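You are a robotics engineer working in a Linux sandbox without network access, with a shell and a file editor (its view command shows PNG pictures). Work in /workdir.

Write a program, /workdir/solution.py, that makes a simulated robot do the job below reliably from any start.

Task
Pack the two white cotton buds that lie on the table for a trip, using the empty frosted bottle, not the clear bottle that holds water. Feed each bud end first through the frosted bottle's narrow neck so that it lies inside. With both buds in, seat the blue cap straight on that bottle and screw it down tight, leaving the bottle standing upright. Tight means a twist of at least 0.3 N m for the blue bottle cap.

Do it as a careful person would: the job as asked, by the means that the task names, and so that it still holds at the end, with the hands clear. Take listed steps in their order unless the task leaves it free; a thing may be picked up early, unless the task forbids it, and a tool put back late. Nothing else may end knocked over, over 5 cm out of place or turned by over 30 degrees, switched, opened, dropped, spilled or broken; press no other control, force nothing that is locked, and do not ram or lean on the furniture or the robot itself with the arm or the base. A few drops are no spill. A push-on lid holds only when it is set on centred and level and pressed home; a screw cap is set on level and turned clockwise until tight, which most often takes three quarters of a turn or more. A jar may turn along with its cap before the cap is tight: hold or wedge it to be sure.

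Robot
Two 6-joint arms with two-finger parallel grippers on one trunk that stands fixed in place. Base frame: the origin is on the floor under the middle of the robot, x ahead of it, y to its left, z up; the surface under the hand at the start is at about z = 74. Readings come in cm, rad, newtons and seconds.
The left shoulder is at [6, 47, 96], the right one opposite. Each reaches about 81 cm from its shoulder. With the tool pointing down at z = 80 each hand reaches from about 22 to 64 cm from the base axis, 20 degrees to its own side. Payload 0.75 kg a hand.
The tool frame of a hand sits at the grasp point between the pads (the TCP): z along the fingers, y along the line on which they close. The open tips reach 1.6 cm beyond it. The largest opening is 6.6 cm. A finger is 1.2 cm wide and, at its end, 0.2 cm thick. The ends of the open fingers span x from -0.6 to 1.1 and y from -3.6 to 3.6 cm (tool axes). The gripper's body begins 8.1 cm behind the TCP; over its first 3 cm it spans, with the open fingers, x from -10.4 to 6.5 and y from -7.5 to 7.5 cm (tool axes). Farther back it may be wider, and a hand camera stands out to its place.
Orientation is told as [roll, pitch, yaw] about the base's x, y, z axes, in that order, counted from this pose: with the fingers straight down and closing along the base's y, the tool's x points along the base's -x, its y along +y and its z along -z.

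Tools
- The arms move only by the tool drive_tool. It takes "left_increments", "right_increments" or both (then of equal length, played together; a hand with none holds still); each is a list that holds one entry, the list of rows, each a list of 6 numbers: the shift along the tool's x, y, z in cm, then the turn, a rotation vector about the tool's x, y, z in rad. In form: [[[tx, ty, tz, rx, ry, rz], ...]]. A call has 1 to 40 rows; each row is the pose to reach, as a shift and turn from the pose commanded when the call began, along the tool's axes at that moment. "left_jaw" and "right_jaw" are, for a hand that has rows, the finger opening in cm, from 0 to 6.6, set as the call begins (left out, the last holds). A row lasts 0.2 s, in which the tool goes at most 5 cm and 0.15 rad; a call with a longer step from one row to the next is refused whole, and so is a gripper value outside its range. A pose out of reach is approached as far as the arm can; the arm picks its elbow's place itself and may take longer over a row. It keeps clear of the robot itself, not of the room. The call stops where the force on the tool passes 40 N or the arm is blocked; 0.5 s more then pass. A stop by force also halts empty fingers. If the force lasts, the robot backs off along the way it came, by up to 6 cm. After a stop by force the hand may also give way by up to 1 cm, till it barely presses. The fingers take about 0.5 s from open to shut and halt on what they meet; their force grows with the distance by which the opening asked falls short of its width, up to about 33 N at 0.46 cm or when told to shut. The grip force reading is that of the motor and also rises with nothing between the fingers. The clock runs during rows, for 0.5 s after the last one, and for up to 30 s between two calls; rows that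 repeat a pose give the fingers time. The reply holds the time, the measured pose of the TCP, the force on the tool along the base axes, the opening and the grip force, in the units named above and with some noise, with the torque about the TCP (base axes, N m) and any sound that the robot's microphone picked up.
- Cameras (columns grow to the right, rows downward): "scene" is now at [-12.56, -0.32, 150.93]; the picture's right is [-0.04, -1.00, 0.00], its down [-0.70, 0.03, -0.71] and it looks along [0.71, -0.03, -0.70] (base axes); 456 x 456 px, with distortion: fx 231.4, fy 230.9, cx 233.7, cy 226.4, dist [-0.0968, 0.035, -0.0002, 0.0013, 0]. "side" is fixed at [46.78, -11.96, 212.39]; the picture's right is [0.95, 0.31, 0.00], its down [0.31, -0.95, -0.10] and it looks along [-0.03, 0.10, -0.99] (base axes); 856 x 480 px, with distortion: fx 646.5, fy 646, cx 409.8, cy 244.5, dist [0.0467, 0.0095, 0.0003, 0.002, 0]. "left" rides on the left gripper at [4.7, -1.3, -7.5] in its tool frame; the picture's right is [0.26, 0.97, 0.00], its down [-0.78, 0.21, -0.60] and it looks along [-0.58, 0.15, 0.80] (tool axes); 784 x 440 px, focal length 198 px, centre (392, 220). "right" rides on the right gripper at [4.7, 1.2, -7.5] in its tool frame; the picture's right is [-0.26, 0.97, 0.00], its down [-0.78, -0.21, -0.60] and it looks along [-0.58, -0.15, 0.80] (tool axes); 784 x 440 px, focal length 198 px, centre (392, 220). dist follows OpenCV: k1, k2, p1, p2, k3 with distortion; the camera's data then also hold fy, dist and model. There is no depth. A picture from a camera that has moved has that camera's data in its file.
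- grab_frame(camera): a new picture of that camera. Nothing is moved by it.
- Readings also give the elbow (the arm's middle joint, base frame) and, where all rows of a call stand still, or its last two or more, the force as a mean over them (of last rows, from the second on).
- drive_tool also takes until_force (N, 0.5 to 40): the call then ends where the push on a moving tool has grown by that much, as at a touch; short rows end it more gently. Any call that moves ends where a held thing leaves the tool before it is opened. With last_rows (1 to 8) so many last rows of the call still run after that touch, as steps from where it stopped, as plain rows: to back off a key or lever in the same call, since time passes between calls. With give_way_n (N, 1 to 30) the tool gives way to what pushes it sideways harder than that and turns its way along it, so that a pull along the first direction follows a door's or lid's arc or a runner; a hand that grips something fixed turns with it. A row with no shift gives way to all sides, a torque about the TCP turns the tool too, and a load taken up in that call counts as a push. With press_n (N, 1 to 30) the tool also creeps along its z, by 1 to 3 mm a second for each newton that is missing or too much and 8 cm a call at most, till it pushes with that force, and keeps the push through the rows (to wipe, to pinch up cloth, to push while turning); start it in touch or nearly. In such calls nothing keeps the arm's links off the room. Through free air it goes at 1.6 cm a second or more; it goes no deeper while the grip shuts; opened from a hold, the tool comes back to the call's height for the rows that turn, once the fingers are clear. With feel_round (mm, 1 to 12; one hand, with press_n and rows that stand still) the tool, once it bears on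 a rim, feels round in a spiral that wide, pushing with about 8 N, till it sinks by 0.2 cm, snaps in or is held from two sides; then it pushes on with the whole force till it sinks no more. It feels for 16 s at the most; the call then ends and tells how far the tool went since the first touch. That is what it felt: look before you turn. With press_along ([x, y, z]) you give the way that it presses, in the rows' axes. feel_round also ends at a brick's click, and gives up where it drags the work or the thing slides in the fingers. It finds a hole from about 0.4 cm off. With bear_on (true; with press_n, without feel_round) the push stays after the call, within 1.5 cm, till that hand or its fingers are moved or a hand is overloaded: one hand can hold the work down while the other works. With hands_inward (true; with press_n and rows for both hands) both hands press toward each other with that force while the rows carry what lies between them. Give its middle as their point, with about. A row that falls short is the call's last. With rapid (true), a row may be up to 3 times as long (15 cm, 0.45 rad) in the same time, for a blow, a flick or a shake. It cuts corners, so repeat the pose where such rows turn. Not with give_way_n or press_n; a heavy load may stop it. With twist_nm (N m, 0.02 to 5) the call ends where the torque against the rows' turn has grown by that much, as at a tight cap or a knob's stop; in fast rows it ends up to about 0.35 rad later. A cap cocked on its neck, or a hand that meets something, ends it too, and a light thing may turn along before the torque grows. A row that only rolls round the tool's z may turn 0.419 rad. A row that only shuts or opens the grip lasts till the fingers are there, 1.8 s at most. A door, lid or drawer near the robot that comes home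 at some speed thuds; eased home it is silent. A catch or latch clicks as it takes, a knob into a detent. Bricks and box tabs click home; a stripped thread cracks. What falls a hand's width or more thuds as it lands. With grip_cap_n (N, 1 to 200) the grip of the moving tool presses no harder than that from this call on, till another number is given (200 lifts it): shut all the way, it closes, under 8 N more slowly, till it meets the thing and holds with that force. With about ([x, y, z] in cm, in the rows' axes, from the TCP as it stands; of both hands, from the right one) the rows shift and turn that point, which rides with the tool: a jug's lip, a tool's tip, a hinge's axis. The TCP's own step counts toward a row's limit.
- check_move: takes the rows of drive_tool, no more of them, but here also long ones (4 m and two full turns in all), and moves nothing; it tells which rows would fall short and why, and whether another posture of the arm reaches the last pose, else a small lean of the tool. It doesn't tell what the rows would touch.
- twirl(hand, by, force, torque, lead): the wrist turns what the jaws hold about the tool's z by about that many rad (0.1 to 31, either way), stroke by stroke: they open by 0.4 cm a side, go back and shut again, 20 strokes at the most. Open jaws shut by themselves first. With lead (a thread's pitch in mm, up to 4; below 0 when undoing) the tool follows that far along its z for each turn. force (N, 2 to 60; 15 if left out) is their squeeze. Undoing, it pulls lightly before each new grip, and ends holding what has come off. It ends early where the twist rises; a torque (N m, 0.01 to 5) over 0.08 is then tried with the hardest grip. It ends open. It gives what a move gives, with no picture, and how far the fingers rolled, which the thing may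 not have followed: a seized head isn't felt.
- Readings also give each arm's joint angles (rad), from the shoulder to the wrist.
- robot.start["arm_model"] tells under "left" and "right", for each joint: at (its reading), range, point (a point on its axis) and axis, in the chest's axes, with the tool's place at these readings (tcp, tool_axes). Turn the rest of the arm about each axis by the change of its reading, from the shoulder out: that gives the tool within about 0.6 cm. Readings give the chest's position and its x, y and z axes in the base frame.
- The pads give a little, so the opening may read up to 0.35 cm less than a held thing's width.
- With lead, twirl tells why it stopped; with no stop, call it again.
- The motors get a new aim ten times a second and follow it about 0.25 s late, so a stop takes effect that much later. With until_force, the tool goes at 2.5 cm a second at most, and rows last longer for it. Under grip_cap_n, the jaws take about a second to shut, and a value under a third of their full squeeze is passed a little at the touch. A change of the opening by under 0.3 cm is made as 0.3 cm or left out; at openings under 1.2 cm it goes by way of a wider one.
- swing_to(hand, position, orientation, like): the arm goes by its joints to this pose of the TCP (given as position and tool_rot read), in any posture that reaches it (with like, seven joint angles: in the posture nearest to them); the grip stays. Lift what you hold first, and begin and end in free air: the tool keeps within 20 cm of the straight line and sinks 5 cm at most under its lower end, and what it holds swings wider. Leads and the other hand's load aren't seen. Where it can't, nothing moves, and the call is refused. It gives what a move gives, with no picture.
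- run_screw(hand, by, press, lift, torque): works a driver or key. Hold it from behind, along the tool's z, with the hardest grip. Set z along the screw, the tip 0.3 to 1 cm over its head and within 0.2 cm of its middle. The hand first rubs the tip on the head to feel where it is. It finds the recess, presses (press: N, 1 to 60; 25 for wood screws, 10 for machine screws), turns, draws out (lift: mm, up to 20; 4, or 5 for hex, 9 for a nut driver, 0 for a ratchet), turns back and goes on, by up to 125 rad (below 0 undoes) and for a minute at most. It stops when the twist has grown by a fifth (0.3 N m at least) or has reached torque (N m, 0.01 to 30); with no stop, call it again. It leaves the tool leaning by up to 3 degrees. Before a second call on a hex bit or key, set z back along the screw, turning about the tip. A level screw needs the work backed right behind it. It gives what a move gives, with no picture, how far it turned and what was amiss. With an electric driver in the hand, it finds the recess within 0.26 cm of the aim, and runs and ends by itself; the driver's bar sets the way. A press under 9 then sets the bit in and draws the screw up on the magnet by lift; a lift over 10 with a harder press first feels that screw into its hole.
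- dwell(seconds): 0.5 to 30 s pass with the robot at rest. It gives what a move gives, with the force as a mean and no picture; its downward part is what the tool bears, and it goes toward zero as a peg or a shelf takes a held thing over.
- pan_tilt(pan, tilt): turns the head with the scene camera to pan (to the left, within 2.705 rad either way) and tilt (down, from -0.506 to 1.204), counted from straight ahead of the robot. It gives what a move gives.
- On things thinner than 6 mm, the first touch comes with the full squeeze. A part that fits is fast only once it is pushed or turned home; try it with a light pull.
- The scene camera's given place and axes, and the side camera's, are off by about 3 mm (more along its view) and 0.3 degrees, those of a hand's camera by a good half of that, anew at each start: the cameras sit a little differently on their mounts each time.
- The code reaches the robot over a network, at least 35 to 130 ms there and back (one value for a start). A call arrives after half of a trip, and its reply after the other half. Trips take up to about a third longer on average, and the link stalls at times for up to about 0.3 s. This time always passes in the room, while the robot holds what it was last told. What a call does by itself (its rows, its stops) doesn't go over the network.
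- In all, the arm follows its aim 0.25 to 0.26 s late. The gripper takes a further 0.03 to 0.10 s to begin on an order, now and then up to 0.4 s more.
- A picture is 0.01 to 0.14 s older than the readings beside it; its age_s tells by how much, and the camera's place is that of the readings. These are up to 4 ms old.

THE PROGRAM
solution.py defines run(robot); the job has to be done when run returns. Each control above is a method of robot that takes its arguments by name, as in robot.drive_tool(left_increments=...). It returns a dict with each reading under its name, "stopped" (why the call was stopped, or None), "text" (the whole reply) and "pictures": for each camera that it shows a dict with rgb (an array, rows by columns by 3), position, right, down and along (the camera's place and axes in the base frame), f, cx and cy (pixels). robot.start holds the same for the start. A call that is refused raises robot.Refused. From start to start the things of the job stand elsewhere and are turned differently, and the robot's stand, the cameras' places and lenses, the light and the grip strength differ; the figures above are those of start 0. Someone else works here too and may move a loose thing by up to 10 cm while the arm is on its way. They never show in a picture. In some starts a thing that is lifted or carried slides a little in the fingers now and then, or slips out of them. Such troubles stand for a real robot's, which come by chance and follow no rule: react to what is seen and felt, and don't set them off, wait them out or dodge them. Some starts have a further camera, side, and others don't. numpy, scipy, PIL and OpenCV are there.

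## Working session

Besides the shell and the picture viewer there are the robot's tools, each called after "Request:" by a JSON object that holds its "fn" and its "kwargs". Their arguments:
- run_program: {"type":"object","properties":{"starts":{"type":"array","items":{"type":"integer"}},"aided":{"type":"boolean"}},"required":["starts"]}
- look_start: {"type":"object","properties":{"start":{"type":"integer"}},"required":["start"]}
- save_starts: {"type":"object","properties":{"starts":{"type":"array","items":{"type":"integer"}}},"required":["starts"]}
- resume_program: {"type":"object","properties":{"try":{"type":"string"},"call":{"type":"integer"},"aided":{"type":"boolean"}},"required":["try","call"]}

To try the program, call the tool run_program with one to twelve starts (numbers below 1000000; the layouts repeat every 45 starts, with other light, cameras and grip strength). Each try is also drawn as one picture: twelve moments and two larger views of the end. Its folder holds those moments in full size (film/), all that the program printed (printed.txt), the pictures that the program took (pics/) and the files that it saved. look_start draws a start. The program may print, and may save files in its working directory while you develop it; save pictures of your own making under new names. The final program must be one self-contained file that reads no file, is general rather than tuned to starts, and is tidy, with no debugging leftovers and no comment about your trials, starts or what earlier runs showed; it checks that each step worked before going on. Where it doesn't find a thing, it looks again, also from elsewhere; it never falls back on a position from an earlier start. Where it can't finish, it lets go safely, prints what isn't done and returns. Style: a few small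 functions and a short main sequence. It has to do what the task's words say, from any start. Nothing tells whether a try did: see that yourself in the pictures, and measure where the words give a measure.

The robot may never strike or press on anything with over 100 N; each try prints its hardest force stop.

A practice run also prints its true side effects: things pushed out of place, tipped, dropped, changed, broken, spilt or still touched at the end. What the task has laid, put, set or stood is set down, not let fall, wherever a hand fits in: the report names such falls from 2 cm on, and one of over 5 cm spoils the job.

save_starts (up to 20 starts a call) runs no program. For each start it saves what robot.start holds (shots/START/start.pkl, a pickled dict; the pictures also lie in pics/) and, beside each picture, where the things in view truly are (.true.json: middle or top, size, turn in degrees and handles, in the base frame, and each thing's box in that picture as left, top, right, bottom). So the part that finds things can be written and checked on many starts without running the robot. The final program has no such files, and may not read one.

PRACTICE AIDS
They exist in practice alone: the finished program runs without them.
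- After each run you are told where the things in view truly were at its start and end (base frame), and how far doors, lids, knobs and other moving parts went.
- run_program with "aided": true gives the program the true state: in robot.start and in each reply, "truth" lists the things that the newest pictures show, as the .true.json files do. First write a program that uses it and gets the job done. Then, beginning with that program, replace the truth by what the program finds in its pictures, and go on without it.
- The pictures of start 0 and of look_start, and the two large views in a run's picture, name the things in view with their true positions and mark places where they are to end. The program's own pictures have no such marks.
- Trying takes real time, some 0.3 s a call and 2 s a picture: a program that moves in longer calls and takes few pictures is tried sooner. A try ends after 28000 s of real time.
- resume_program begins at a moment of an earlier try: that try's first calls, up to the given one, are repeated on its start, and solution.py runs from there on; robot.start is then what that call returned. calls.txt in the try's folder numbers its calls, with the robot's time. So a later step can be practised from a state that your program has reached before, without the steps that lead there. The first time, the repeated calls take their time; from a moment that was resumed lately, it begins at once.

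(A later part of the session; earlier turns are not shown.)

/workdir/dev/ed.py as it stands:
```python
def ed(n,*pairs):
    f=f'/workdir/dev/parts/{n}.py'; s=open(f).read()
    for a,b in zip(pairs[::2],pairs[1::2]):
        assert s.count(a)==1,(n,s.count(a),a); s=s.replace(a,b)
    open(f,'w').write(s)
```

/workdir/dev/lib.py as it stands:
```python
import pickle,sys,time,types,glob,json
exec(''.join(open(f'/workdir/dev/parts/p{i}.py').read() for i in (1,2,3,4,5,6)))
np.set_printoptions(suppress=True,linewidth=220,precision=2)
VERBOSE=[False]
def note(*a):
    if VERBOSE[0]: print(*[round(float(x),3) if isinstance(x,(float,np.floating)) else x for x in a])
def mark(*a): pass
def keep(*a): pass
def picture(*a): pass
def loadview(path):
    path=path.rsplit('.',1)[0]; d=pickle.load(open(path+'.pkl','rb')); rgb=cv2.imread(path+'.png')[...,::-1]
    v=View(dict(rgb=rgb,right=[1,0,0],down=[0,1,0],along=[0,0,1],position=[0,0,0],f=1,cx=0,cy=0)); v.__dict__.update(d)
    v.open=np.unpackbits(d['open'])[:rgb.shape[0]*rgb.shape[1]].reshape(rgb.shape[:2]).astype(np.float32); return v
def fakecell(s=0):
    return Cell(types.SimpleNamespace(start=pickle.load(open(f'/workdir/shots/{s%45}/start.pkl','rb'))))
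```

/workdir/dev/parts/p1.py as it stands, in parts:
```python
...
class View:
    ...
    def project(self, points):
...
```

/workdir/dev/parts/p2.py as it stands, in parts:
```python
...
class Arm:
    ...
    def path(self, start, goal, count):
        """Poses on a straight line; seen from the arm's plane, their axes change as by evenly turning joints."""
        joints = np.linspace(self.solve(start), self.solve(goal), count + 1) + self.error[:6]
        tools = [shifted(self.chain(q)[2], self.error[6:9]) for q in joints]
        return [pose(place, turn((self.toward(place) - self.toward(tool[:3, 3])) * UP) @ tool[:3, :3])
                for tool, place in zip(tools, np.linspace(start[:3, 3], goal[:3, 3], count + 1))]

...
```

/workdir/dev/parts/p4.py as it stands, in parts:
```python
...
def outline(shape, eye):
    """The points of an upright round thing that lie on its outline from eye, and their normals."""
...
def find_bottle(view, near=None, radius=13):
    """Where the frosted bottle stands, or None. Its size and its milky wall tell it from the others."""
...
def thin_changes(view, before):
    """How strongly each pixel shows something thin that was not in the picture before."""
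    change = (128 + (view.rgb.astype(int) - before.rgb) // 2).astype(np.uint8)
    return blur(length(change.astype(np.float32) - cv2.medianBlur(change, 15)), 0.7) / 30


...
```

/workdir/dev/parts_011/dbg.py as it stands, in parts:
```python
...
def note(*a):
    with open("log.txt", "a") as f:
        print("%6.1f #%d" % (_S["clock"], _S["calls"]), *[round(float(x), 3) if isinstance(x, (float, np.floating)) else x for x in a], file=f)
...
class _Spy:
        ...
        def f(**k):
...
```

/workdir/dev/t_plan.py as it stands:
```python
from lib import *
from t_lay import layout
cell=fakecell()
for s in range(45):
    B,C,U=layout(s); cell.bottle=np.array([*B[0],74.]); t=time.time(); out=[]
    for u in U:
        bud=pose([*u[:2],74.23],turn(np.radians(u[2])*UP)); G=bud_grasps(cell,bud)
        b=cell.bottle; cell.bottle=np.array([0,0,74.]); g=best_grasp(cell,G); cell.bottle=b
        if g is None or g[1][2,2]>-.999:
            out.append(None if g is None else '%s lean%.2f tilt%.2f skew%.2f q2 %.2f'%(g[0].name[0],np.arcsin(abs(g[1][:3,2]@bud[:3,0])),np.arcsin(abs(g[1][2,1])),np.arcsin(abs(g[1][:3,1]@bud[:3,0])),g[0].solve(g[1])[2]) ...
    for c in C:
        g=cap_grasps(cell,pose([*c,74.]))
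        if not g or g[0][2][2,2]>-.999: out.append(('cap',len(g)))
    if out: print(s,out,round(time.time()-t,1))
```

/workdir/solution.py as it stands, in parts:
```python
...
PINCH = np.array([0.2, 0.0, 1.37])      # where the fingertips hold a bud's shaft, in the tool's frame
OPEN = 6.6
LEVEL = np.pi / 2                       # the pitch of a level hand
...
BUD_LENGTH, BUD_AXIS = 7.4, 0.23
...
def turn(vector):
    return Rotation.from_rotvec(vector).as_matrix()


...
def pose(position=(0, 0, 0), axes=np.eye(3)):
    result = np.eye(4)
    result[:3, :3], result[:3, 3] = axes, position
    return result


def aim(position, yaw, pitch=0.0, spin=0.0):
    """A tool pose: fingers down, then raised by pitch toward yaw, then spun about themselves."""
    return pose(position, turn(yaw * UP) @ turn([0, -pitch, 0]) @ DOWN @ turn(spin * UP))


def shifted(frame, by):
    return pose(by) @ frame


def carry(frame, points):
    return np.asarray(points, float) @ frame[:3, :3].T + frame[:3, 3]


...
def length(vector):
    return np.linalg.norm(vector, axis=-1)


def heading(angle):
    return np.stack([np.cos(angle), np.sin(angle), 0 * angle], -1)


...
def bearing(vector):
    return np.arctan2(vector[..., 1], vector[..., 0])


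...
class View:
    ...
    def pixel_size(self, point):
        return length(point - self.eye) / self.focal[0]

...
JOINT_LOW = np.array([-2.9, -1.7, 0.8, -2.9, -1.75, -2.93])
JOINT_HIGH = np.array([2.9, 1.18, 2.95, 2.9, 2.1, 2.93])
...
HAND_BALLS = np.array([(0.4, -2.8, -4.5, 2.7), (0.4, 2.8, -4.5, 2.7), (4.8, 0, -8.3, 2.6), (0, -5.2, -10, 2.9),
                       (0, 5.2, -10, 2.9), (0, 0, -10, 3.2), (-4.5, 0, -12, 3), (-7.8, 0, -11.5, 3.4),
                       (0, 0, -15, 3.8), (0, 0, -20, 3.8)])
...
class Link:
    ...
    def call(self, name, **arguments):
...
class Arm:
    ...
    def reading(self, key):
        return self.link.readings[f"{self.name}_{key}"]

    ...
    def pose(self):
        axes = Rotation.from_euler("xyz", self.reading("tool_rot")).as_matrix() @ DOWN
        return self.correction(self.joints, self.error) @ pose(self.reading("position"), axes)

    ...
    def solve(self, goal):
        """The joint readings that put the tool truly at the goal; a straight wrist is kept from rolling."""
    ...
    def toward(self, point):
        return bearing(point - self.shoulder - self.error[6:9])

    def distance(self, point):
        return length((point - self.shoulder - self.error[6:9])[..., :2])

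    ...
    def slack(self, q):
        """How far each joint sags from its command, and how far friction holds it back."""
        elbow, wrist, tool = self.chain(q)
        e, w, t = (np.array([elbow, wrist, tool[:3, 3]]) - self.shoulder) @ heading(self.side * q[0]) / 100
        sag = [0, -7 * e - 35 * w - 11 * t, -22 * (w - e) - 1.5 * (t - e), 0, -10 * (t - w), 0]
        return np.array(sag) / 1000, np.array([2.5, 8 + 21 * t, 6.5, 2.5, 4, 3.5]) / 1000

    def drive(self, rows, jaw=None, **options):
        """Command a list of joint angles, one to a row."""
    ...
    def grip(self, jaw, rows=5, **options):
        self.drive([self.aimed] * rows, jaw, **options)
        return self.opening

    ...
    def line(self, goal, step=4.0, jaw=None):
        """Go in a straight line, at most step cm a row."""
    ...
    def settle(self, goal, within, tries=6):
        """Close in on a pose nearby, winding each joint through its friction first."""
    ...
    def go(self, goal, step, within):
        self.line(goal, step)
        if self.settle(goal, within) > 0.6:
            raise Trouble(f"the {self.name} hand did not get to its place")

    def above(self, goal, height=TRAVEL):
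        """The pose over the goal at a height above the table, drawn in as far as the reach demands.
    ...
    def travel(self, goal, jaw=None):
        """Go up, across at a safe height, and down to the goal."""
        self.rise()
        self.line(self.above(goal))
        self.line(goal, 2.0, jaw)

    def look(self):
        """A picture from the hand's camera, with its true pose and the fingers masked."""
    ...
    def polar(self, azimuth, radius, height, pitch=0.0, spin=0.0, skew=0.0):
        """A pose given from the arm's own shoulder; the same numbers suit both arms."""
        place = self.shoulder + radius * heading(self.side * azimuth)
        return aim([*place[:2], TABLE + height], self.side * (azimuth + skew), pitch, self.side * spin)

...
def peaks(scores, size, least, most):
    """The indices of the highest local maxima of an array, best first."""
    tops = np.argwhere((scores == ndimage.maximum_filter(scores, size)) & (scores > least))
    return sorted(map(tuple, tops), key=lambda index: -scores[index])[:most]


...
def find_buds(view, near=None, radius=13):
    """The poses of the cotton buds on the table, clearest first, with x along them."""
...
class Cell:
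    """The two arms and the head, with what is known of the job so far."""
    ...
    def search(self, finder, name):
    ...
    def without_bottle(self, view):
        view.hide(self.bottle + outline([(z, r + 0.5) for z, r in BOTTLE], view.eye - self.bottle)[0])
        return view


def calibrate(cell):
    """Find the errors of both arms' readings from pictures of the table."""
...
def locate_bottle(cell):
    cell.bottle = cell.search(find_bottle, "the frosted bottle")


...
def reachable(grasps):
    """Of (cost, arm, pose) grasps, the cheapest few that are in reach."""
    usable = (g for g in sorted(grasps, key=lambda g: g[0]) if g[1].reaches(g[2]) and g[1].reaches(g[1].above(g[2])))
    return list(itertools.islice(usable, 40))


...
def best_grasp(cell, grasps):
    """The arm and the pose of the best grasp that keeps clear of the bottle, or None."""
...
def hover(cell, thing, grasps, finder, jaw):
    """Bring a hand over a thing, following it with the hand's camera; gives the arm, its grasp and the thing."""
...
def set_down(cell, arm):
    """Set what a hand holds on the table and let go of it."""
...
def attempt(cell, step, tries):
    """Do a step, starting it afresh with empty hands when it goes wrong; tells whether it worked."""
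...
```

```bash
cd /workdir/dev; cat > t_tab.py <<'E'
import glob,re,sys,numpy as np
np.set_printoptions(suppress=True,precision=2,linewidth=200)
num=lambda s:[float(x) for x in re.findall(r'-?\d+\.?\d*',s)]
V=[];A=[]
for r in sorted(sum((glob.glob('/workdir/runs/'+a) for a in sys.argv[1:]),[])):
    for l in open(r+'/log.txt'):
        if ' hover ' in l: z=num(l.split('[')[2])
        if 'bud grasp' in l: z=num(l.split('[')[3])
        if 'on table' in l:
            e=num(l.split('[')[1]); f=num(l.split('[')[2]); (V if z[2]<-.99 else A).append((e[2],np.linalg.norm(f),f[2],z[2]))
print(len(V),np.percentile(V,[0,10,50,90,100],axis=0).T); print(np.array(A).T)
E
python t_tab.py '01[012]*'; ./lg 012_start87 'hover|TROUBLE|bud\?|line left|>>' 140 | sed -n '/did not shut/,$p' | head -24; ./lg 012_start106 'hover|TROUBLE|bud\?' 140 | sed -n '3,22p'
```

```text
53 [[-0.51 -0.29 -0.05  0.22  0.28]
 [ 4.3   8.88 15.86 25.28 32.6 ]
 [ 4.2   5.92 11.   16.88 28.6 ]
 [-1.   -1.   -1.   -1.   -1.  ]]
[[ 0.05  0.03 -0.19  0.22 -0.    0.03  0.27  0.28  0.21  0.22 -0.02  0.08  0.07  0.25  0.25  0.08  0.2 ]
 [30.59 31.87  8.78 16.27 12.16 26.42 27.46 29.08 27.57 27.27 15.09 24.18 11.03 27.89 29.45 30.28 26.3 ]
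 [ 9.    7.6   5.5  12.2   8.4   7.8   8.9  10.   11.7  10.3   7.5  10.9  10.6  10.1  10.1   8.4   9.3 ]
 [-0.94 -0.98 -0.98 -0.94 -0.98 -0.83 -0.91 -0.91 -0.83 -0.83 -0.98 -0.83 -0.94 -0.91 -0.91 -0.99 -0.83]]
 122.1 #76 TROUBLE the fingers did not shut on the bud 
 129.6 #79 line left [ 26.79 1.71 103. ] err [0.19 0.13 0.14] 0.007 q [ 1.14 0.55 0.88 -0.02 1.75 0.76]
 131.6 #82 bud? [40.07 -6.91 74.23] [0.57 0.82 0. ] 0.241 8.05
 141.8 #86 bud? [39.99 -6.92 74.23] [0.58 0.82 0. ] 0.64 7.5
 141.8 #86 hover right 0.082 0.009 [41.14 -5.28 75.6 ] [ 0. 0. -1.] [ 0.88 0.95 1.09 -0.05 1.12 -0.11]
 171.2 #100 line left [ 34.4 -10.05 99.3 ] err [-0. 0.12 -0.09] 0.007 q [ 1.11 0.56 1.17 -0.01 0.69 -0.01]
 186.4 #111 >> drive_tool None ['heard: thud']
 204.3 #125 bud? [20.98 9.22 74.23] [-0.89 0.46 0. ] 0.313 7.5
 210.2 #127 line left [ 22.76 8.31 103. ] err [-0.14 0.08 -0.09] 0.003 q [ 1.16 0.23 1.38 -0.02 1.56 0.68]
 213.6 #128 line left [22.76 8.31 82. ] err [-0.03 -0.11 0.04] 0.004 q [ 1.16 0.47 1.76 -0.03 0.94 0.68]
 214.7 #130 bud? [21.15 9.28 74.23] [-0.89 0.46 0. ] 0.682 7.55
 214.7 #130 hover left 0.181 0.0 [22.93 8.36 75.6 ] [ 0. 0. -1.] [ 1.16 0.61 1.78 -0.02 0.78 0.67]
 217.2 #131 line left [22.93 8.36 77.1 ] err [-0. 0.03 0.06] 0.004 q [ 1.16 0.57 1.78 -0.02 0.81 0.67]
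 220.6 #134 >> drive_tool None ["left hand out of reach, approached as far as the arm can: row 8 (row 8: the arm would meet the robot's body
 220.6 #134 TROUBLE the left arm fell short: out of reach 
 228.6 #137 line left [ 23.2 8.3 103. ] err [-0.1 0.05 -0.87] 0.01 q [ 1.15 0.24 1.39 -0.02 1.54 0.66]
 237.6 #146 bud? [20.95 9.2 74.23] [-0.89 0.46 0. ] 0.318 7.6
 243.7 #148 line left [ 22.73 8.28 103. ] err [-0.15 -0.05 -0.14] 0.002 q [ 1.17 0.23 1.38 -0.02 1.56 0.68]
 247.1 #149 line left [22.73 8.28 82. ] err [ 0. -0.1 0.02] 0.003 q [ 1.16 0.47 1.76 -0.02 0.94 0.67]
 248.1 #151 bud? [21.17 9.26 74.23] [-0.89 0.46 0. ] 0.679 7.55
 248.1 #151 hover left 0.227 0.0 [22.94 8.35 75.6 ] [ 0. 0. -1.] [ 1.16 0.61 1.78 -0.02 0.78 0.67]
 250.6 #152 line left [22.94 8.35 77.1 ] err [ 0.1 -0.04 -0.01] 0.003 q [ 1.16 0.57 1.77 -0.02 0.82 0.67]
 253.4 #155 >> drive_tool None ["left hand out of reach, approached as far as the arm can: row 5 (row 5: the arm would meet the robot's body
 253.4 #155 TROUBLE the left arm fell short: out of reach 
 50.7 #44 bud? [57.09 4.66 74.23] [-1. 0.1 0. ] 0.163 4.1
 50.7 #45 bud? [54.52 -3.07 74.23] [0.99 0.16 0. ] 0.472 7.75
 123.6 #73 bud? [59.08 4.5 74.23] [-0.99 0.1 0. ] 0.62 7.5
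 123.6 #73 bud? [54.9 -3.14 74.23] [0.99 0.15 0. ] 0.583 6.25
 123.6 #73 hover right 8.882 0.26 [56.77 4.2 75.42] [ 0.24 0.38 -0.89] [ 0.74 1.42 0.2 0.17 1.11 -2.31]
 143.7 #80 bud? [58.68 4.47 74.23] [-1. 0.1 0. ] 0.634 7.45
 143.7 #80 bud? [57.98 9.72 74.23] [-0.36 0.93 0. ] 0.179 7.05
 143.7 #80 hover left 0.4 0.004 [55.96 4.74 75.25] [ 0.56 -0.06 -0.83] [ 0.83 1.1 0.9 -0.64 0.75 -2.06]
 199.9 #114 bud? [54.96 -3.03 74.23] [0.99 0.17 0. ] 0.368 6.9
 215.3 #119 bud? [55.24 -3.07 74.23] [0.99 0.15 0. ] 0.416 5.6
 215.3 #119 bud? [51.6 -6.59 74.23] [0.22 0.98 0. ] 0.159 8.3
 215.3 #119 hover right 4.901 1.181 [51.62 -8.92 75.42] [-0.35 0.28 -0.89] [0.54 1.42 0.2 0.47 1.71 2.36]
 235.1 #125 bud? [54.3 -3.16 74.23] [0.99 0.14 0. ] 0.721 7.55
 235.1 #125 bud? [ 56.08 -12.04 74.23] [-0.78 0.63 0. ] 0.158 3.5
 235.1 #125 hover right 4.365 1.208 [52.05 -3.49 75.53] [ 0.2 0.03 -0.98] [ 0.78 1.39 0.2 -0.08 1.42 -2.52]
 255.0 #131 bud? [54.83 -3.17 74.23] [0.99 0.15 0. ] 0.58 6.35
 255.0 #131 bud? [50.87 -6.83 74.23] [0.25 0.97 0. ] 0.169 7.85
 255.0 #131 hover right 5.02 1.176 [50.82 -9.16 75.42] [-0.34 0.29 -0.89] [0.54 1.42 0.2 0.48 1.7 2.39]
 255.0 #131 TROUBLE the hand could not be brought over the thing to pick 
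 265.5 #137 bud? [54.97 -3.04 74.23] [0.99 0.17 0. ] 0.381 6.9
```

```bash
cd /workdir/dev; grep -E "^ (123.6|215.3|255.0) .* view" ../runs/012_start106/log.txt | cut -c1-30; ./lg 012_start46 'TROUBLE|bud\?|view.*scene' 140 | sed -n '/did not shut/,$p' | head -8; cat > /tmp/v.py <<'E'
import sys; sys.path.insert(0,'/workdir/dev')
from lib import *
ims=[]
for a in sys.argv[1:]:
    r,t=a.split('/'); v=loadview(glob.glob(f'/workdir/runs/{r}/v/{int(t):03d}_*.png')[0]); im=v.rgb[...,::-1].copy()
    cv2.drawContours(im,cv2.findContours((v.open<.5).astype(np.uint8),cv2.RETR_LIST,cv2.CHAIN_APPROX_NONE)[0],-1,(0,255,0),1); ims.append(im[:330,130:654])
ims+=[ims[0]*0]*(-len(ims)%3); cv2.imwrite('/tmp/a.png',np.vstack([np.hstack(ims[i:i+3]) for i in range(0,len(ims),3)]))
E
T=$(grep -E "^ (123.6|215.3|143.7) .* view" ../runs/012_start106/log.txt | awk '{print "012_start106/" substr($4,1,3)}'); python /tmp/v.py $T
```

```text
 123.6 #73 view 022_right cap 
 215.3 #119 view 033_right cap
 255.0 #131 view 035_right cap
 252.2 #143 TROUBLE the fingers did not shut on the bud 
 261.6 #148 view 039_scene bud [39.8, -8.1, 77.9] t79 bud [58.5, 8.3] bottle [40.9, -8.5, 82.1] y-27.0
 261.6 #149 view 040_scene bud [39.8, -8.1, 77.9] t79 bud [58.5, 8.3] bottle [40.9, -8.5, 82.1] y-27.0
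 261.6 #149 bud? [ 54.17 -18.88 74.23] [-0.79 0.61 0. ] 0.181 5.55
 270.4 #153 TROUBLE the thing to pick is not where it was seen 
 278.6 #158 view 042_scene bud [39.8, -8.1, 77.9] t79 bud [58.5, 8.3] bottle [40.9, -8.5, 82.1] y-27.0
 278.6 #159 view 043_scene bud [39.8, -8.1, 77.9] t79 bud [58.5, 8.3] bottle [40.9, -8.5, 82.1] y-27.0
 278.6 #159 bud? [ 54.15 -18.87 74.23] [-0.8 0.61 0. ] 0.179 5.55
```

View /tmp/a.png

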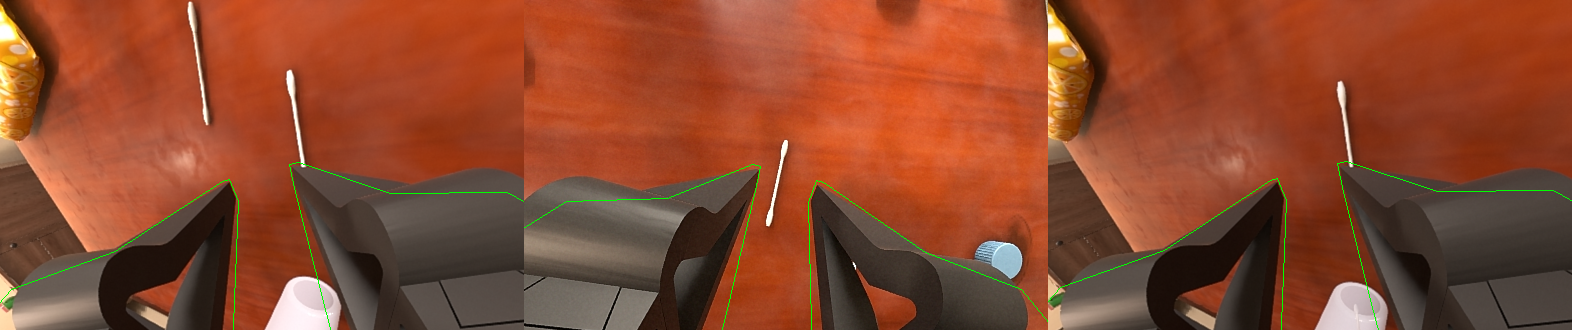

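```bash
cd /workdir/dev; cat > t_in.py <<'E'
from lib import *
import re
P=[];N=[]
for r in sorted(sum((glob.glob('/workdir/runs/'+a) for a in sys.argv[1:]),[])):
    L=open(r+'/log.txt').read().split('\n')
    for i,l in enumerate(L):
        if ' miss ' in l:
            tag=[x for x in L[:i] if ' view ' in x][-1].split()[3]; n=int(tag[:3]); cam=tag[4:]
            nxt=[x for x in L[i+1:] if ' miss ' in x or 'STEP' in x or 'TROUBLE' in x][0]
            if 'STEP' not in nxt: continue
            try: a,b,c=(loadview(f'{r}/v/{n+k:03d}_{cam}.png') for k in(0,1,2))
            except Exception: continue
            bot=find_bottle(b,np.array([*[t for t in b.truth if 'frosted' in t['name']][0]['centre'][:2],74.]),3)
            m=np.zeros(a.open.shape,np.uint8); cv2.fillConvexPoly(m,cv2.convexHull(np.round(b.project(bot+outline([(0.3,2.5),(8,2.5)],b.eye-bot)[0])).astype(np.int32)),1)
            f=lambda u,v:np.sort(thin_changes(u,v)[m>0])[-40]
            print(r[14:].replace('start',''),'%.2f/%.2f'%(f(b,a),f(c,a)),end='; ')
E
OMP_NUM_THREADS=1 python t_in.py '01[12]*'
```

```text
011_2 0.56/0.94; 011_2 0.60/1.18; 011_20 0.89/1.43; 011_20 0.89/1.50; 011_21 0.49/0.71; 011_21 0.48/0.61; 011_24 0.22/0.59; 011_24 0.19/0.42; 011_25 0.35/0.42; 011_25 0.15/0.36; 011_36 0.18/0.83; 011_36 0.19/0.50; 011_4 0.38/0.58; 011_4 0.45/0.93; 011_8 0.29/0.49; 011_8 0.29/0.48; 012_106 0.36/0.53; 012_45 0.48/0.70; 012_45 0.46/0.66; 012_46 0.20/0.60; 012_47 0.39/0.55; 012_47 0.46/0.67; 012_49 0.43/0.63; 012_49 0.20/0.32; 012_65 0.21/0.47; 012_65 0.31/0.26; 012_66 0.50/0.68; 012_66 0.57/0.78; 012_70 0.35/0.48; 012_70 0.32/0.57; 012_72 0.54/0.73; 012_72 0.64/0.79; 012_85 0.36/0.50; 012_85 0.32/0.46; 012_87 0.17/0.75; 012_88 0.33/0.83; 012_88 0.38/1.34; 
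```

```bash
cd /workdir/dev; python - <<'E'
from ed import ed
ed('p1','''UP = np.array([0.0, 0.0, 1.0])
''','''STAND = (17.5, 83.3)                    # the front and the top of the robot's own stand: x, z
UP = np.array([0.0, 0.0, 1.0])
''')
ed('p2','''        q = self.solve(goal)
        return bool(np.all(q > JOINT_LOW) and np.all(q < JOINT_HIGH))
''','''        """Whether the arm gets to the pose, with the hand clear of the robot's stand."""
        q, off_stand = self.solve(goal), length((carry(goal, HAND_BALLS[:, :3])[:, ::2] - STAND).clip(0))
        return bool(np.all(q > JOINT_LOW) and np.all(q < JOINT_HIGH) and np.all(off_stand > HAND_BALLS[:, 3] + 0.8))
''',
'''    def nudge(self''','''    def relax(self):
        """Stop pressing on whatever the hand touches, without moving it."""
        self.drive([self.joints + self.slack(self.joints)[0]] * 2)

    def nudge(self''')
ed('p4','''    for index in peaks(best, 15, 0.15, 6):''','''    for index in peaks(best, 15, 0.15, 6):''',
'''        fits = abs(size - BUD_LENGTH) < 1.0
        if not fits and view.pixel_size(middle) > 0.25 and best[index] > 0.18:
''','''        coarse = view.pixel_size(middle) > 0.25
        fits = abs(size - BUD_LENGTH) < 1.0 and (coarse or best[index] > 0.24)
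        if coarse and not fits and best[index] > 0.19:
''')
ed('p5','''def hover(cell, thing, grasps, finder, jaw):''','''def hover(cell, thing, grasps, finder):''',
'''        arm.travel(arm.above(tool, 8), jaw)
        planned''','''        arm.travel(tool @ pose([0, 0, -6.5]), OPEN)
        planned''',
'''    arm, tool, _ = hover(cell, bud, bud_grasps, nearest, 3.0)
    arm.go(tool @ pose([0, 0, -1.5]), 1.0, 0.12)
    arm.look()  # DBG
    arm.line(shifted(tool, -0.35 * UP), 0.3, 1.8)
    note("on table", arm.pose[:3, 3] - tool[:3, 3], arm.reading("wrist_force"))  # DBG
    opening = arm.grip(0, grip_cap_n=200)
''','''    arm, tool, _ = hover(cell, bud, bud_grasps, nearest)
    arm.line(tool @ pose([0, 0, -1.5]), 1.0, 2.2)
    arm.settle(tool @ pose([0, 0, -1.5]), 0.12)
    arm.look()  # DBG
    for jaw in (0.9, 0):
        touch_table(arm, tool)
        opening = arm.grip(jaw, 8, grip_cap_n=PINCH_FORCE)
''',
'''def pick_bud(cell, bud):''','''def touch_table(arm, tool):
    """Lower the fingertips until the table holds them back, and rest them on it."""
    for _ in range(4):
        goal = shifted(tool, (min(arm.pose[2, 3] - tool[2, 3], 0.25) - 0.35) * UP)
        arm.line(goal, 0.3)
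        note("on table", arm.pose[:3, 3] - tool[:3, 3], arm.reading("wrist_force"))  # DBG
        if arm.pose[2, 3] - goal[2, 3] > 0.18:
            break
    arm.relax()


def pick_bud(cell, bud):''',
'''    arm, tool, cap = hover(cell, cap, cap_grasps, find_cap, 5.6)
    arm.go(shifted(tool, 2.5 * UP), 1.0, 0.12)
''','''    arm, tool, cap = hover(cell, cap, cap_grasps, find_cap)
    arm.go(tool @ pose([0, 0, -2.5]), 1.0, 0.12)
''',
'''def bud_grasps(cell, bud):''','''PINCH_FORCE = 6


def bud_grasps(cell, bud):''',
'cost = 8 * lean + 16 * abs(tilt) + 6 * abs(skew)','cost = 6 * lean + 60 * tilt ** 2 + 8 * abs(tilt) + 6 * abs(skew)')
E
cat > exp3.py <<'E'

CONFIG = [(6, 0, 0), (6, 0.3, 0), (3, 0, 0), (6, 0.42, 0), (200, 0, 0), (6, 0, 0.6), (12, 0, 0), (6, 0.3, 0.5), (6, 0, 0)]
def trial(cell, force, tilt, lean):
    global PINCH_FORCE, bud_grasps
    PINCH_FORCE = force
    def bud_grasps(cell, bud):
        G = []
        for way, t, arm in itertools.product((bud[:3, 0], -bud[:3, 0]), (tilt, -tilt), cell.arms):
            tool = aim(bud[:3, 3] - 1.8 * way, bearing(way), lean, np.pi)
            tool = pose(tool[:3, 3], turn(t * way) @ tool[:3, :3]) @ pose(-PINCH)
            G.append((-5 * tool[:3, 2] @ heading(arm.toward(bud[:3, 3])) + 0.05 * arm.distance(bud[:3, 3]), arm, tool))
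        return reachable(G)
    def finder(view):
        buds = [b for b in find_buds(cell.without_bottle(view)) if b[1, 3] < 42 and best_grasp(cell, bud_grasps(cell, b))]
        return buds[0] if buds else None
    bud = cell.search(finder, "bud")
    arm, tip, along = pick_bud(cell, bud)
    w = arm.opening
    level = arm.polar(0.6, 42, 26, LEVEL - lean)
    arm.travel(level); arm.link.call("dwell", seconds=6); arm.go(arm.polar(0.6, 47, 25, LEVEL - lean), 1.0, 0.15); arm.line(shifted(arm.pose, -5 * UP), 0.6)
    out = "ok %.2f %.2f F%.1f" % (w, arm.opening, arm.reading("finger_force"))
    set_down(cell, arm)
    return out
def run(robot):
    cell = Cell(robot); calibrate(cell); locate_bottle(cell)
    for c in CONFIG:
        note("STEP", c)
        try: out = trial(cell, *c)
        except Trouble as t:
            out = str(t)[-22:]; note("TROUBLE", t); attempt(cell, let_go, 3)
        note("RESULT", c, out)
E
python - <<'E'
s=''.join(open(f'/workdir/dev/parts/p{i}.py').read() for i in range(1,7))+open('/workdir/dev/exp3.py').read()+open('/workdir/dev/parts/dbg.py').read()
compile(s,'s','exec'); open('/workdir/solution.py','w').write(s)
E
OMP_NUM_THREADS=1 python t_plan.py
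```

```text
0 ['r lean0.20 tilt0.00 skew0.00 q2 0.92'] 0.2
1 ['l lean0.50 tilt0.00 skew0.00 q2 0.96', 'l lean0.49 tilt0.15 skew0.22 q2 0.88'] 0.2
2 ['l lean0.00 tilt0.15 skew0.00 q2 0.91', ('cap', 5)] 0.2
7 ['r lean0.20 tilt0.00 skew0.00 q2 1.01'] 0.2
16 ['r lean0.50 tilt0.00 skew0.00 q2 0.99', 'l lean0.60 tilt0.00 skew0.00 q2 0.91'] 0.2
18 ['r lean0.00 tilt0.15 skew0.00 q2 0.92'] 0.2
21 [('cap', 8)] 0.2
25 ['l lean0.60 tilt0.00 skew0.00 q2 1.05'] 0.2
```

Request:
{"fn": "run_program", "kwargs": {"starts": [49,88,66,65,54,56,64,75,77,89], "aided": true}}

```text
start 49: the program ran to its end; ended at 727 s after 362 calls; force stops 0; side effects: none; picture: runs/013_start49/film.png
truly, at the start (base frame, cm): cotton bud middle [46.2, 15.2, 74.2], turned 118.0 degrees; frosted bottle middle [40.0, -15.4, 82.1], turned 55.0 degrees; cotton bud middle [30.8, 20.7, 74.2], turned 158.0 degrees; blue bottle cap middle [31.2, -13.0, 74.8], turned -180.0 degrees; white bottle cap middle [56.2, 2.0, 74.8], turned -180.0 degrees
truly, at the end (base frame, cm): cotton bud middle [46.2, 15.2, 74.2], turned 118.0 degrees; frosted bottle middle [40.0, -15.4, 82.1], turned 55.0 degrees; cotton bud middle [29.1, 20.6, 74.2], turned 156.0 degrees; used battery box middle [53.0, -60.5, 76.2], turned -180.0 degrees; battery middle [55.5, -51.0, 74.5], turned 90.0 degrees
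truly, parts that move: wipe pack lid turns from 0 (shut) to 150 (open) degrees: -0 at the start, -0 to -0 on the way, -0 at the end

start 88: the program ran to its end; ended at 638 s after 299 calls; force stops 0; side effects: none; picture: runs/013_start88/film.png
truly, at the start (base frame, cm): cotton bud middle [27.4, 7.1, 74.2], turned 72.0 degrees; frosted bottle middle [38.0, -14.6, 82.1], turned -100.0 degrees; cotton bud middle [26.3, 17.1, 74.2], turned 0.0 degrees; blue bottle cap middle [26.5, -13.0, 74.8], turned -180.0 degrees; white bottle cap middle [51.5, 2.0, 74.8], turned -180.0 degrees
truly, at the end (base frame, cm): cotton bud middle [28.6, 6.8, 74.2], turned 73.0 degrees; frosted bottle middle [38.0, -14.6, 82.1], turned -100.0 degrees; cotton bud middle [45.0, 19.2, 74.2], turned -3.0 degrees; used battery box middle [53.0, -60.5, 76.2], turned -180.0 degrees; battery middle [55.5, -51.0, 74.5], turned 90.0 degrees
truly, parts that move: wipe pack lid turns from 0 (shut) to 150 (open) degrees: -0 at the start, -0 to -0 on the way, -0 at the end

start 66: the program ran to its end; ended at 415 s after 234 calls; force stops 0; side effects: none; picture: runs/013_start66/film.png
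truly, at the start (base frame, cm): cotton bud middle [53.7, 15.6, 74.2], turned -88.0 degrees; frosted bottle middle [46.5, 2.4, 82.1], turned 2.0 degrees; cotton bud middle [47.2, 28.6, 74.2], turned -152.0 degrees; blue bottle cap middle [40.0, 1.0, 74.8], turned -180.0 degrees
truly, at the end (base frame, cm): cotton bud middle [53.7, 15.6, 74.2], turned -88.0 degrees; frosted bottle middle [46.5, 2.4, 82.1], turned 2.0 degrees; cotton bud middle [49.5, 23.1, 74.2], turned -41.0 degrees; white bottle cap middle [65.0, 16.0, 74.8], turned -180.0 degrees; wet wipe pack middle [69.5, 41.5, 76.6], turned 112.0 degrees; wipe pack lid middle [69.5, 41.5, 79.0], turned to -0.0 degrees (shut 0.0, open 150.0); blue bottle cap middle [40.0, 1.0, 74.8], turned -180.0 degrees; steel flask middle [87.0, 22.9, 84.6], turned 60.0 degrees; white strainer collar middle [89.8, 36.4, 75.8], turned 180.0 degrees; used battery box middle [53.0, -60.5, 76.2], turned -180.0 degrees; battery middle [55.5, -51.0, 74.5], turned 90.0 degrees
truly, parts that move: wipe pack lid turns from 0 (shut) to 150 (open) degrees: -0 at the start, -0 to -0 on the way, -0 at the end
drive_tool was refused: row 1 steps farther than a row can; nothing moved
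drive_tool was refused: row 1 steps farther than a row can; nothing moved
drive_tool was refused: row 1 steps farther than a row can; nothing moved
drive_tool was refused: row 1 steps farther than a row can; nothing moved
drive_tool was refused: row 1 steps farther than a row can; nothing moved
drive_tool was refused: row 1 steps farther than a row can; nothing moved
drive_tool was refused: row 1 steps farther than a row can; nothing moved
drive_tool was refused: row 1 steps farther than a row can; nothing moved
drive_tool was refused: row 1 steps farther than a row can; nothing moved
drive_tool was refused: row 1 steps farther than a row can; nothing moved
drive_tool was refused: row 1 steps farther than a row can; nothing moved
drive_tool was refused: row 1 steps farther than a row can; nothing moved

start 65: the program ran to its end; ended at 619 s after 295 calls; force stops 1, the hardest at 44 N; side effects: none; picture: runs/013_start65/film.png
truly, at the start (base frame, cm): cotton bud middle [47.3, 7.5, 74.2], turned 172.0 degrees; frosted bottle middle [38.7, 5.5, 82.1], turned 6.0 degrees; cotton bud middle [35.3, 22.0, 74.2], turned -18.0 degrees; blue bottle cap middle [40.8, -13.0, 74.8], turned -180.0 degrees
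truly, at the end (base frame, cm): cotton bud middle [47.3, 7.5, 74.2], turned 172.0 degrees; frosted bottle middle [38.7, 5.5, 82.1], turned 6.0 degrees; cotton bud middle [37.7, 25.2, 74.2], turned -11.0 degrees; battery middle [50.5, -51.0, 74.5], turned 90.0 degrees; used battery box middle [48.0, -60.5, 76.2], turned -180.0 degrees; battery middle [53.0, -51.0, 74.5], turned -100.0 degrees
truly, parts that move: wipe pack lid turns from 0 (shut) to 150 (open) degrees: -0 at the start, -0 to -0 on the way, -0 at the end

start 54: the program ran to its end; ended at 738 s after 348 calls; force stops 1, the hardest at 40 N; side effects: none; picture: runs/013_start54/film.png
truly, at the start (base frame, cm): cotton bud middle [47.4, 25.3, 74.2], turned 83.0 degrees; frosted bottle middle [52.2, 0.8, 82.1], turned 15.0 degrees; cotton bud middle [51.0, 36.4, 74.2], turned 76.0 degrees; blue bottle cap middle [35.0, -0.6, 74.8], turned 180.0 degrees
truly, at the end (base frame, cm): cotton bud middle [47.3, 23.9, 74.2], turned 80.0 degrees; frosted bottle middle [52.2, 0.8, 82.1], turned 15.0 degrees; cotton bud middle [51.3, 36.6, 74.2], turned 76.0 degrees; used battery box middle [48.0, -55.5, 76.2], turned 180.0 degrees; battery middle [50.5, -46.0, 74.5], turned 90.0 degrees; battery middle [53.0, -46.0, 74.5], turned -100.0 degrees; wipe pack lid middle [64.5, 46.5, 79.0], turned to -0.0 degrees (shut 0.0, open 150.0)
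truly, parts that move: wipe pack lid turns from 0 (shut) to 150 (open) degrees: -0 at the start, -0 to -0 on the way, -0 at the end

start 56: the program ran to its end; ended at 723 s after 351 calls; force stops 0; side effects: none; picture: runs/013_start56/film.png
truly, at the start (base frame, cm): cotton bud middle [44.3, 19.3, 74.2], turned -165.0 degrees; frosted bottle middle [48.6, 2.0, 82.1], turned 14.0 degrees; cotton bud middle [48.8, 34.1, 74.2], turned -100.0 degrees; blue bottle cap middle [35.0, -5.7, 74.8], turned 180.0 degrees; white bottle cap middle [60.0, 9.3, 74.8], turned 180.0 degrees
truly, at the end (base frame, cm): cotton bud middle [37.0, 16.6, 74.2], turned -165.0 degrees; frosted bottle middle [48.6, 2.0, 82.1], turned 14.0 degrees; cotton bud middle [48.6, 34.5, 74.2], turned -99.0 degrees; battery middle [50.5, -51.0, 74.5], turned 90.0 degrees; used battery box middle [48.0, -60.5, 76.2], turned 180.0 degrees; battery middle [53.0, -51.0, 74.5], turned -100.0 degrees
truly, parts that move: wipe pack lid turns from 0 (shut) to 150 (open) degrees: -0 at the start, -0 to -0 on the way, -0 at the end

start 64: the program ran to its end; ended at 641 s after 314 calls; force stops 2, the hardest at 40 N; side effects: none; picture: runs/013_start64/film.png
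truly, at the start (base frame, cm): cotton bud middle [31.0, 24.7, 74.2], turned -10.0 degrees; frosted bottle middle [37.3, 4.7, 82.1], turned -17.0 degrees; cotton bud middle [37.1, 33.9, 74.2], turned -151.0 degrees; blue bottle cap middle [35.0, -2.2, 74.8], turned 180.0 degrees
truly, at the end (base frame, cm): cotton bud middle [29.1, 25.1, 74.2], turned -9.0 degrees; frosted bottle middle [37.3, 4.7, 82.1], turned -17.0 degrees; cotton bud middle [38.8, 43.1, 74.2], turned -149.0 degrees; used battery box middle [48.0, -60.5, 76.2], turned 180.0 degrees; battery middle [50.5, -51.0, 74.5], turned 90.0 degrees; battery middle [53.0, -51.0, 74.5], turned -100.0 degrees
truly, parts that move: wipe pack lid turns from 0 (shut) to 150 (open) degrees: -0 at the start, -0 to -0 on the way, -0 at the end

start 75: the program ran to its end; ended at 618 s after 297 calls; force stops 2, the hardest at 48 N; side effects: none; picture: runs/013_start75/film.png
truly, at the start (base frame, cm): cotton bud middle [32.5, 18.4, 74.2], turned 127.0 degrees; frosted bottle middle [50.9, 2.4, 82.1], turned -169.0 degrees; cotton bud middle [45.0, 35.7, 74.2], turned -14.0 degrees; blue bottle cap middle [35.0, -3.3, 74.8], turned -180.0 degrees
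truly, at the end (base frame, cm): cotton bud middle [32.5, 18.9, 74.2], turned 124.0 degrees; frosted bottle middle [50.9, 2.4, 82.1], turned -169.0 degrees; cotton bud middle [38.6, 39.6, 74.2], turned -12.0 degrees; battery middle [50.5, -56.0, 74.5], turned 90.0 degrees; battery middle [53.0, -56.0, 74.5], turned -100.0 degrees; used battery box middle [48.0, -65.5, 76.2], turned -180.0 degrees
truly, parts that move: wipe pack lid turns from 0 (shut) to 150 (open) degrees: -0 at the start, -0 to -0 on the way, -0 at the end
the left arm fell short: stopped in row 1 (left hand): the force on the tool passed its limit at 48 N (the readings are from after the stop)

start 77: the program ran to its end; ended at 729 s after 325 calls; force stops 1, the hardest at 44 N; side effects: none; picture: runs/013_start77/film.png
truly, at the start (base frame, cm): cotton bud middle [30.8, 22.3, 74.2], turned 77.0 degrees; frosted bottle middle [43.7, 2.5, 82.1], turned 59.0 degrees; cotton bud middle [40.9, 33.0, 74.2], turned -93.0 degrees; blue bottle cap middle [35.0, -2.6, 74.8], turned 180.0 degrees; white bottle cap middle [60.0, 12.4, 74.8], turned 180.0 degrees
truly, at the end (base frame, cm): cotton bud middle [31.4, 22.4, 74.2], turned 77.0 degrees; frosted bottle middle [43.7, 2.5, 82.1], turned 59.0 degrees; cotton bud middle [40.9, 33.0, 74.2], turned -93.0 degrees; used battery box middle [48.0, -55.5, 76.2], turned 180.0 degrees; battery middle [50.5, -46.0, 74.5], turned 90.0 degrees; battery middle [53.0, -46.0, 74.5], turned -100.0 degrees
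truly, parts that move: wipe pack lid turns from 0 (shut) to 150 (open) degrees: -0 at the start, -0 to -0 on the way, -0 at the end

start 89: the program ran to its end; ended at 649 s after 314 calls; force stops 2, the hardest at 40 N; side effects: none; picture: runs/013_start89/film.png
truly, at the start (base frame, cm): cotton bud middle [32.4, 11.3, 74.2], turned -124.0 degrees; frosted bottle middle [41.8, -3.6, 82.1], turned 19.0 degrees; cotton bud middle [40.4, 27.7, 74.2], turned -146.0 degrees; blue bottle cap middle [35.0, -12.5, 74.8], turned -180.0 degrees
truly, at the end (base frame, cm): cotton bud middle [32.4, 11.3, 74.2], turned -124.0 degrees; frosted bottle middle [41.8, -3.6, 82.1], turned 19.0 degrees; cotton bud middle [40.4, 27.4, 74.2], turned -145.0 degrees; battery middle [50.5, -56.0, 74.5], turned 90.0 degrees; battery middle [53.0, -56.0, 74.5], turned -100.0 degrees; used battery box middle [48.0, -65.5, 76.2], turned -180.0 degrees
truly, parts that move: wipe pack lid turns from 0 (shut) to 150 (open) degrees: -0 at the start, -0 to -0 on the way, -0 at the end
```

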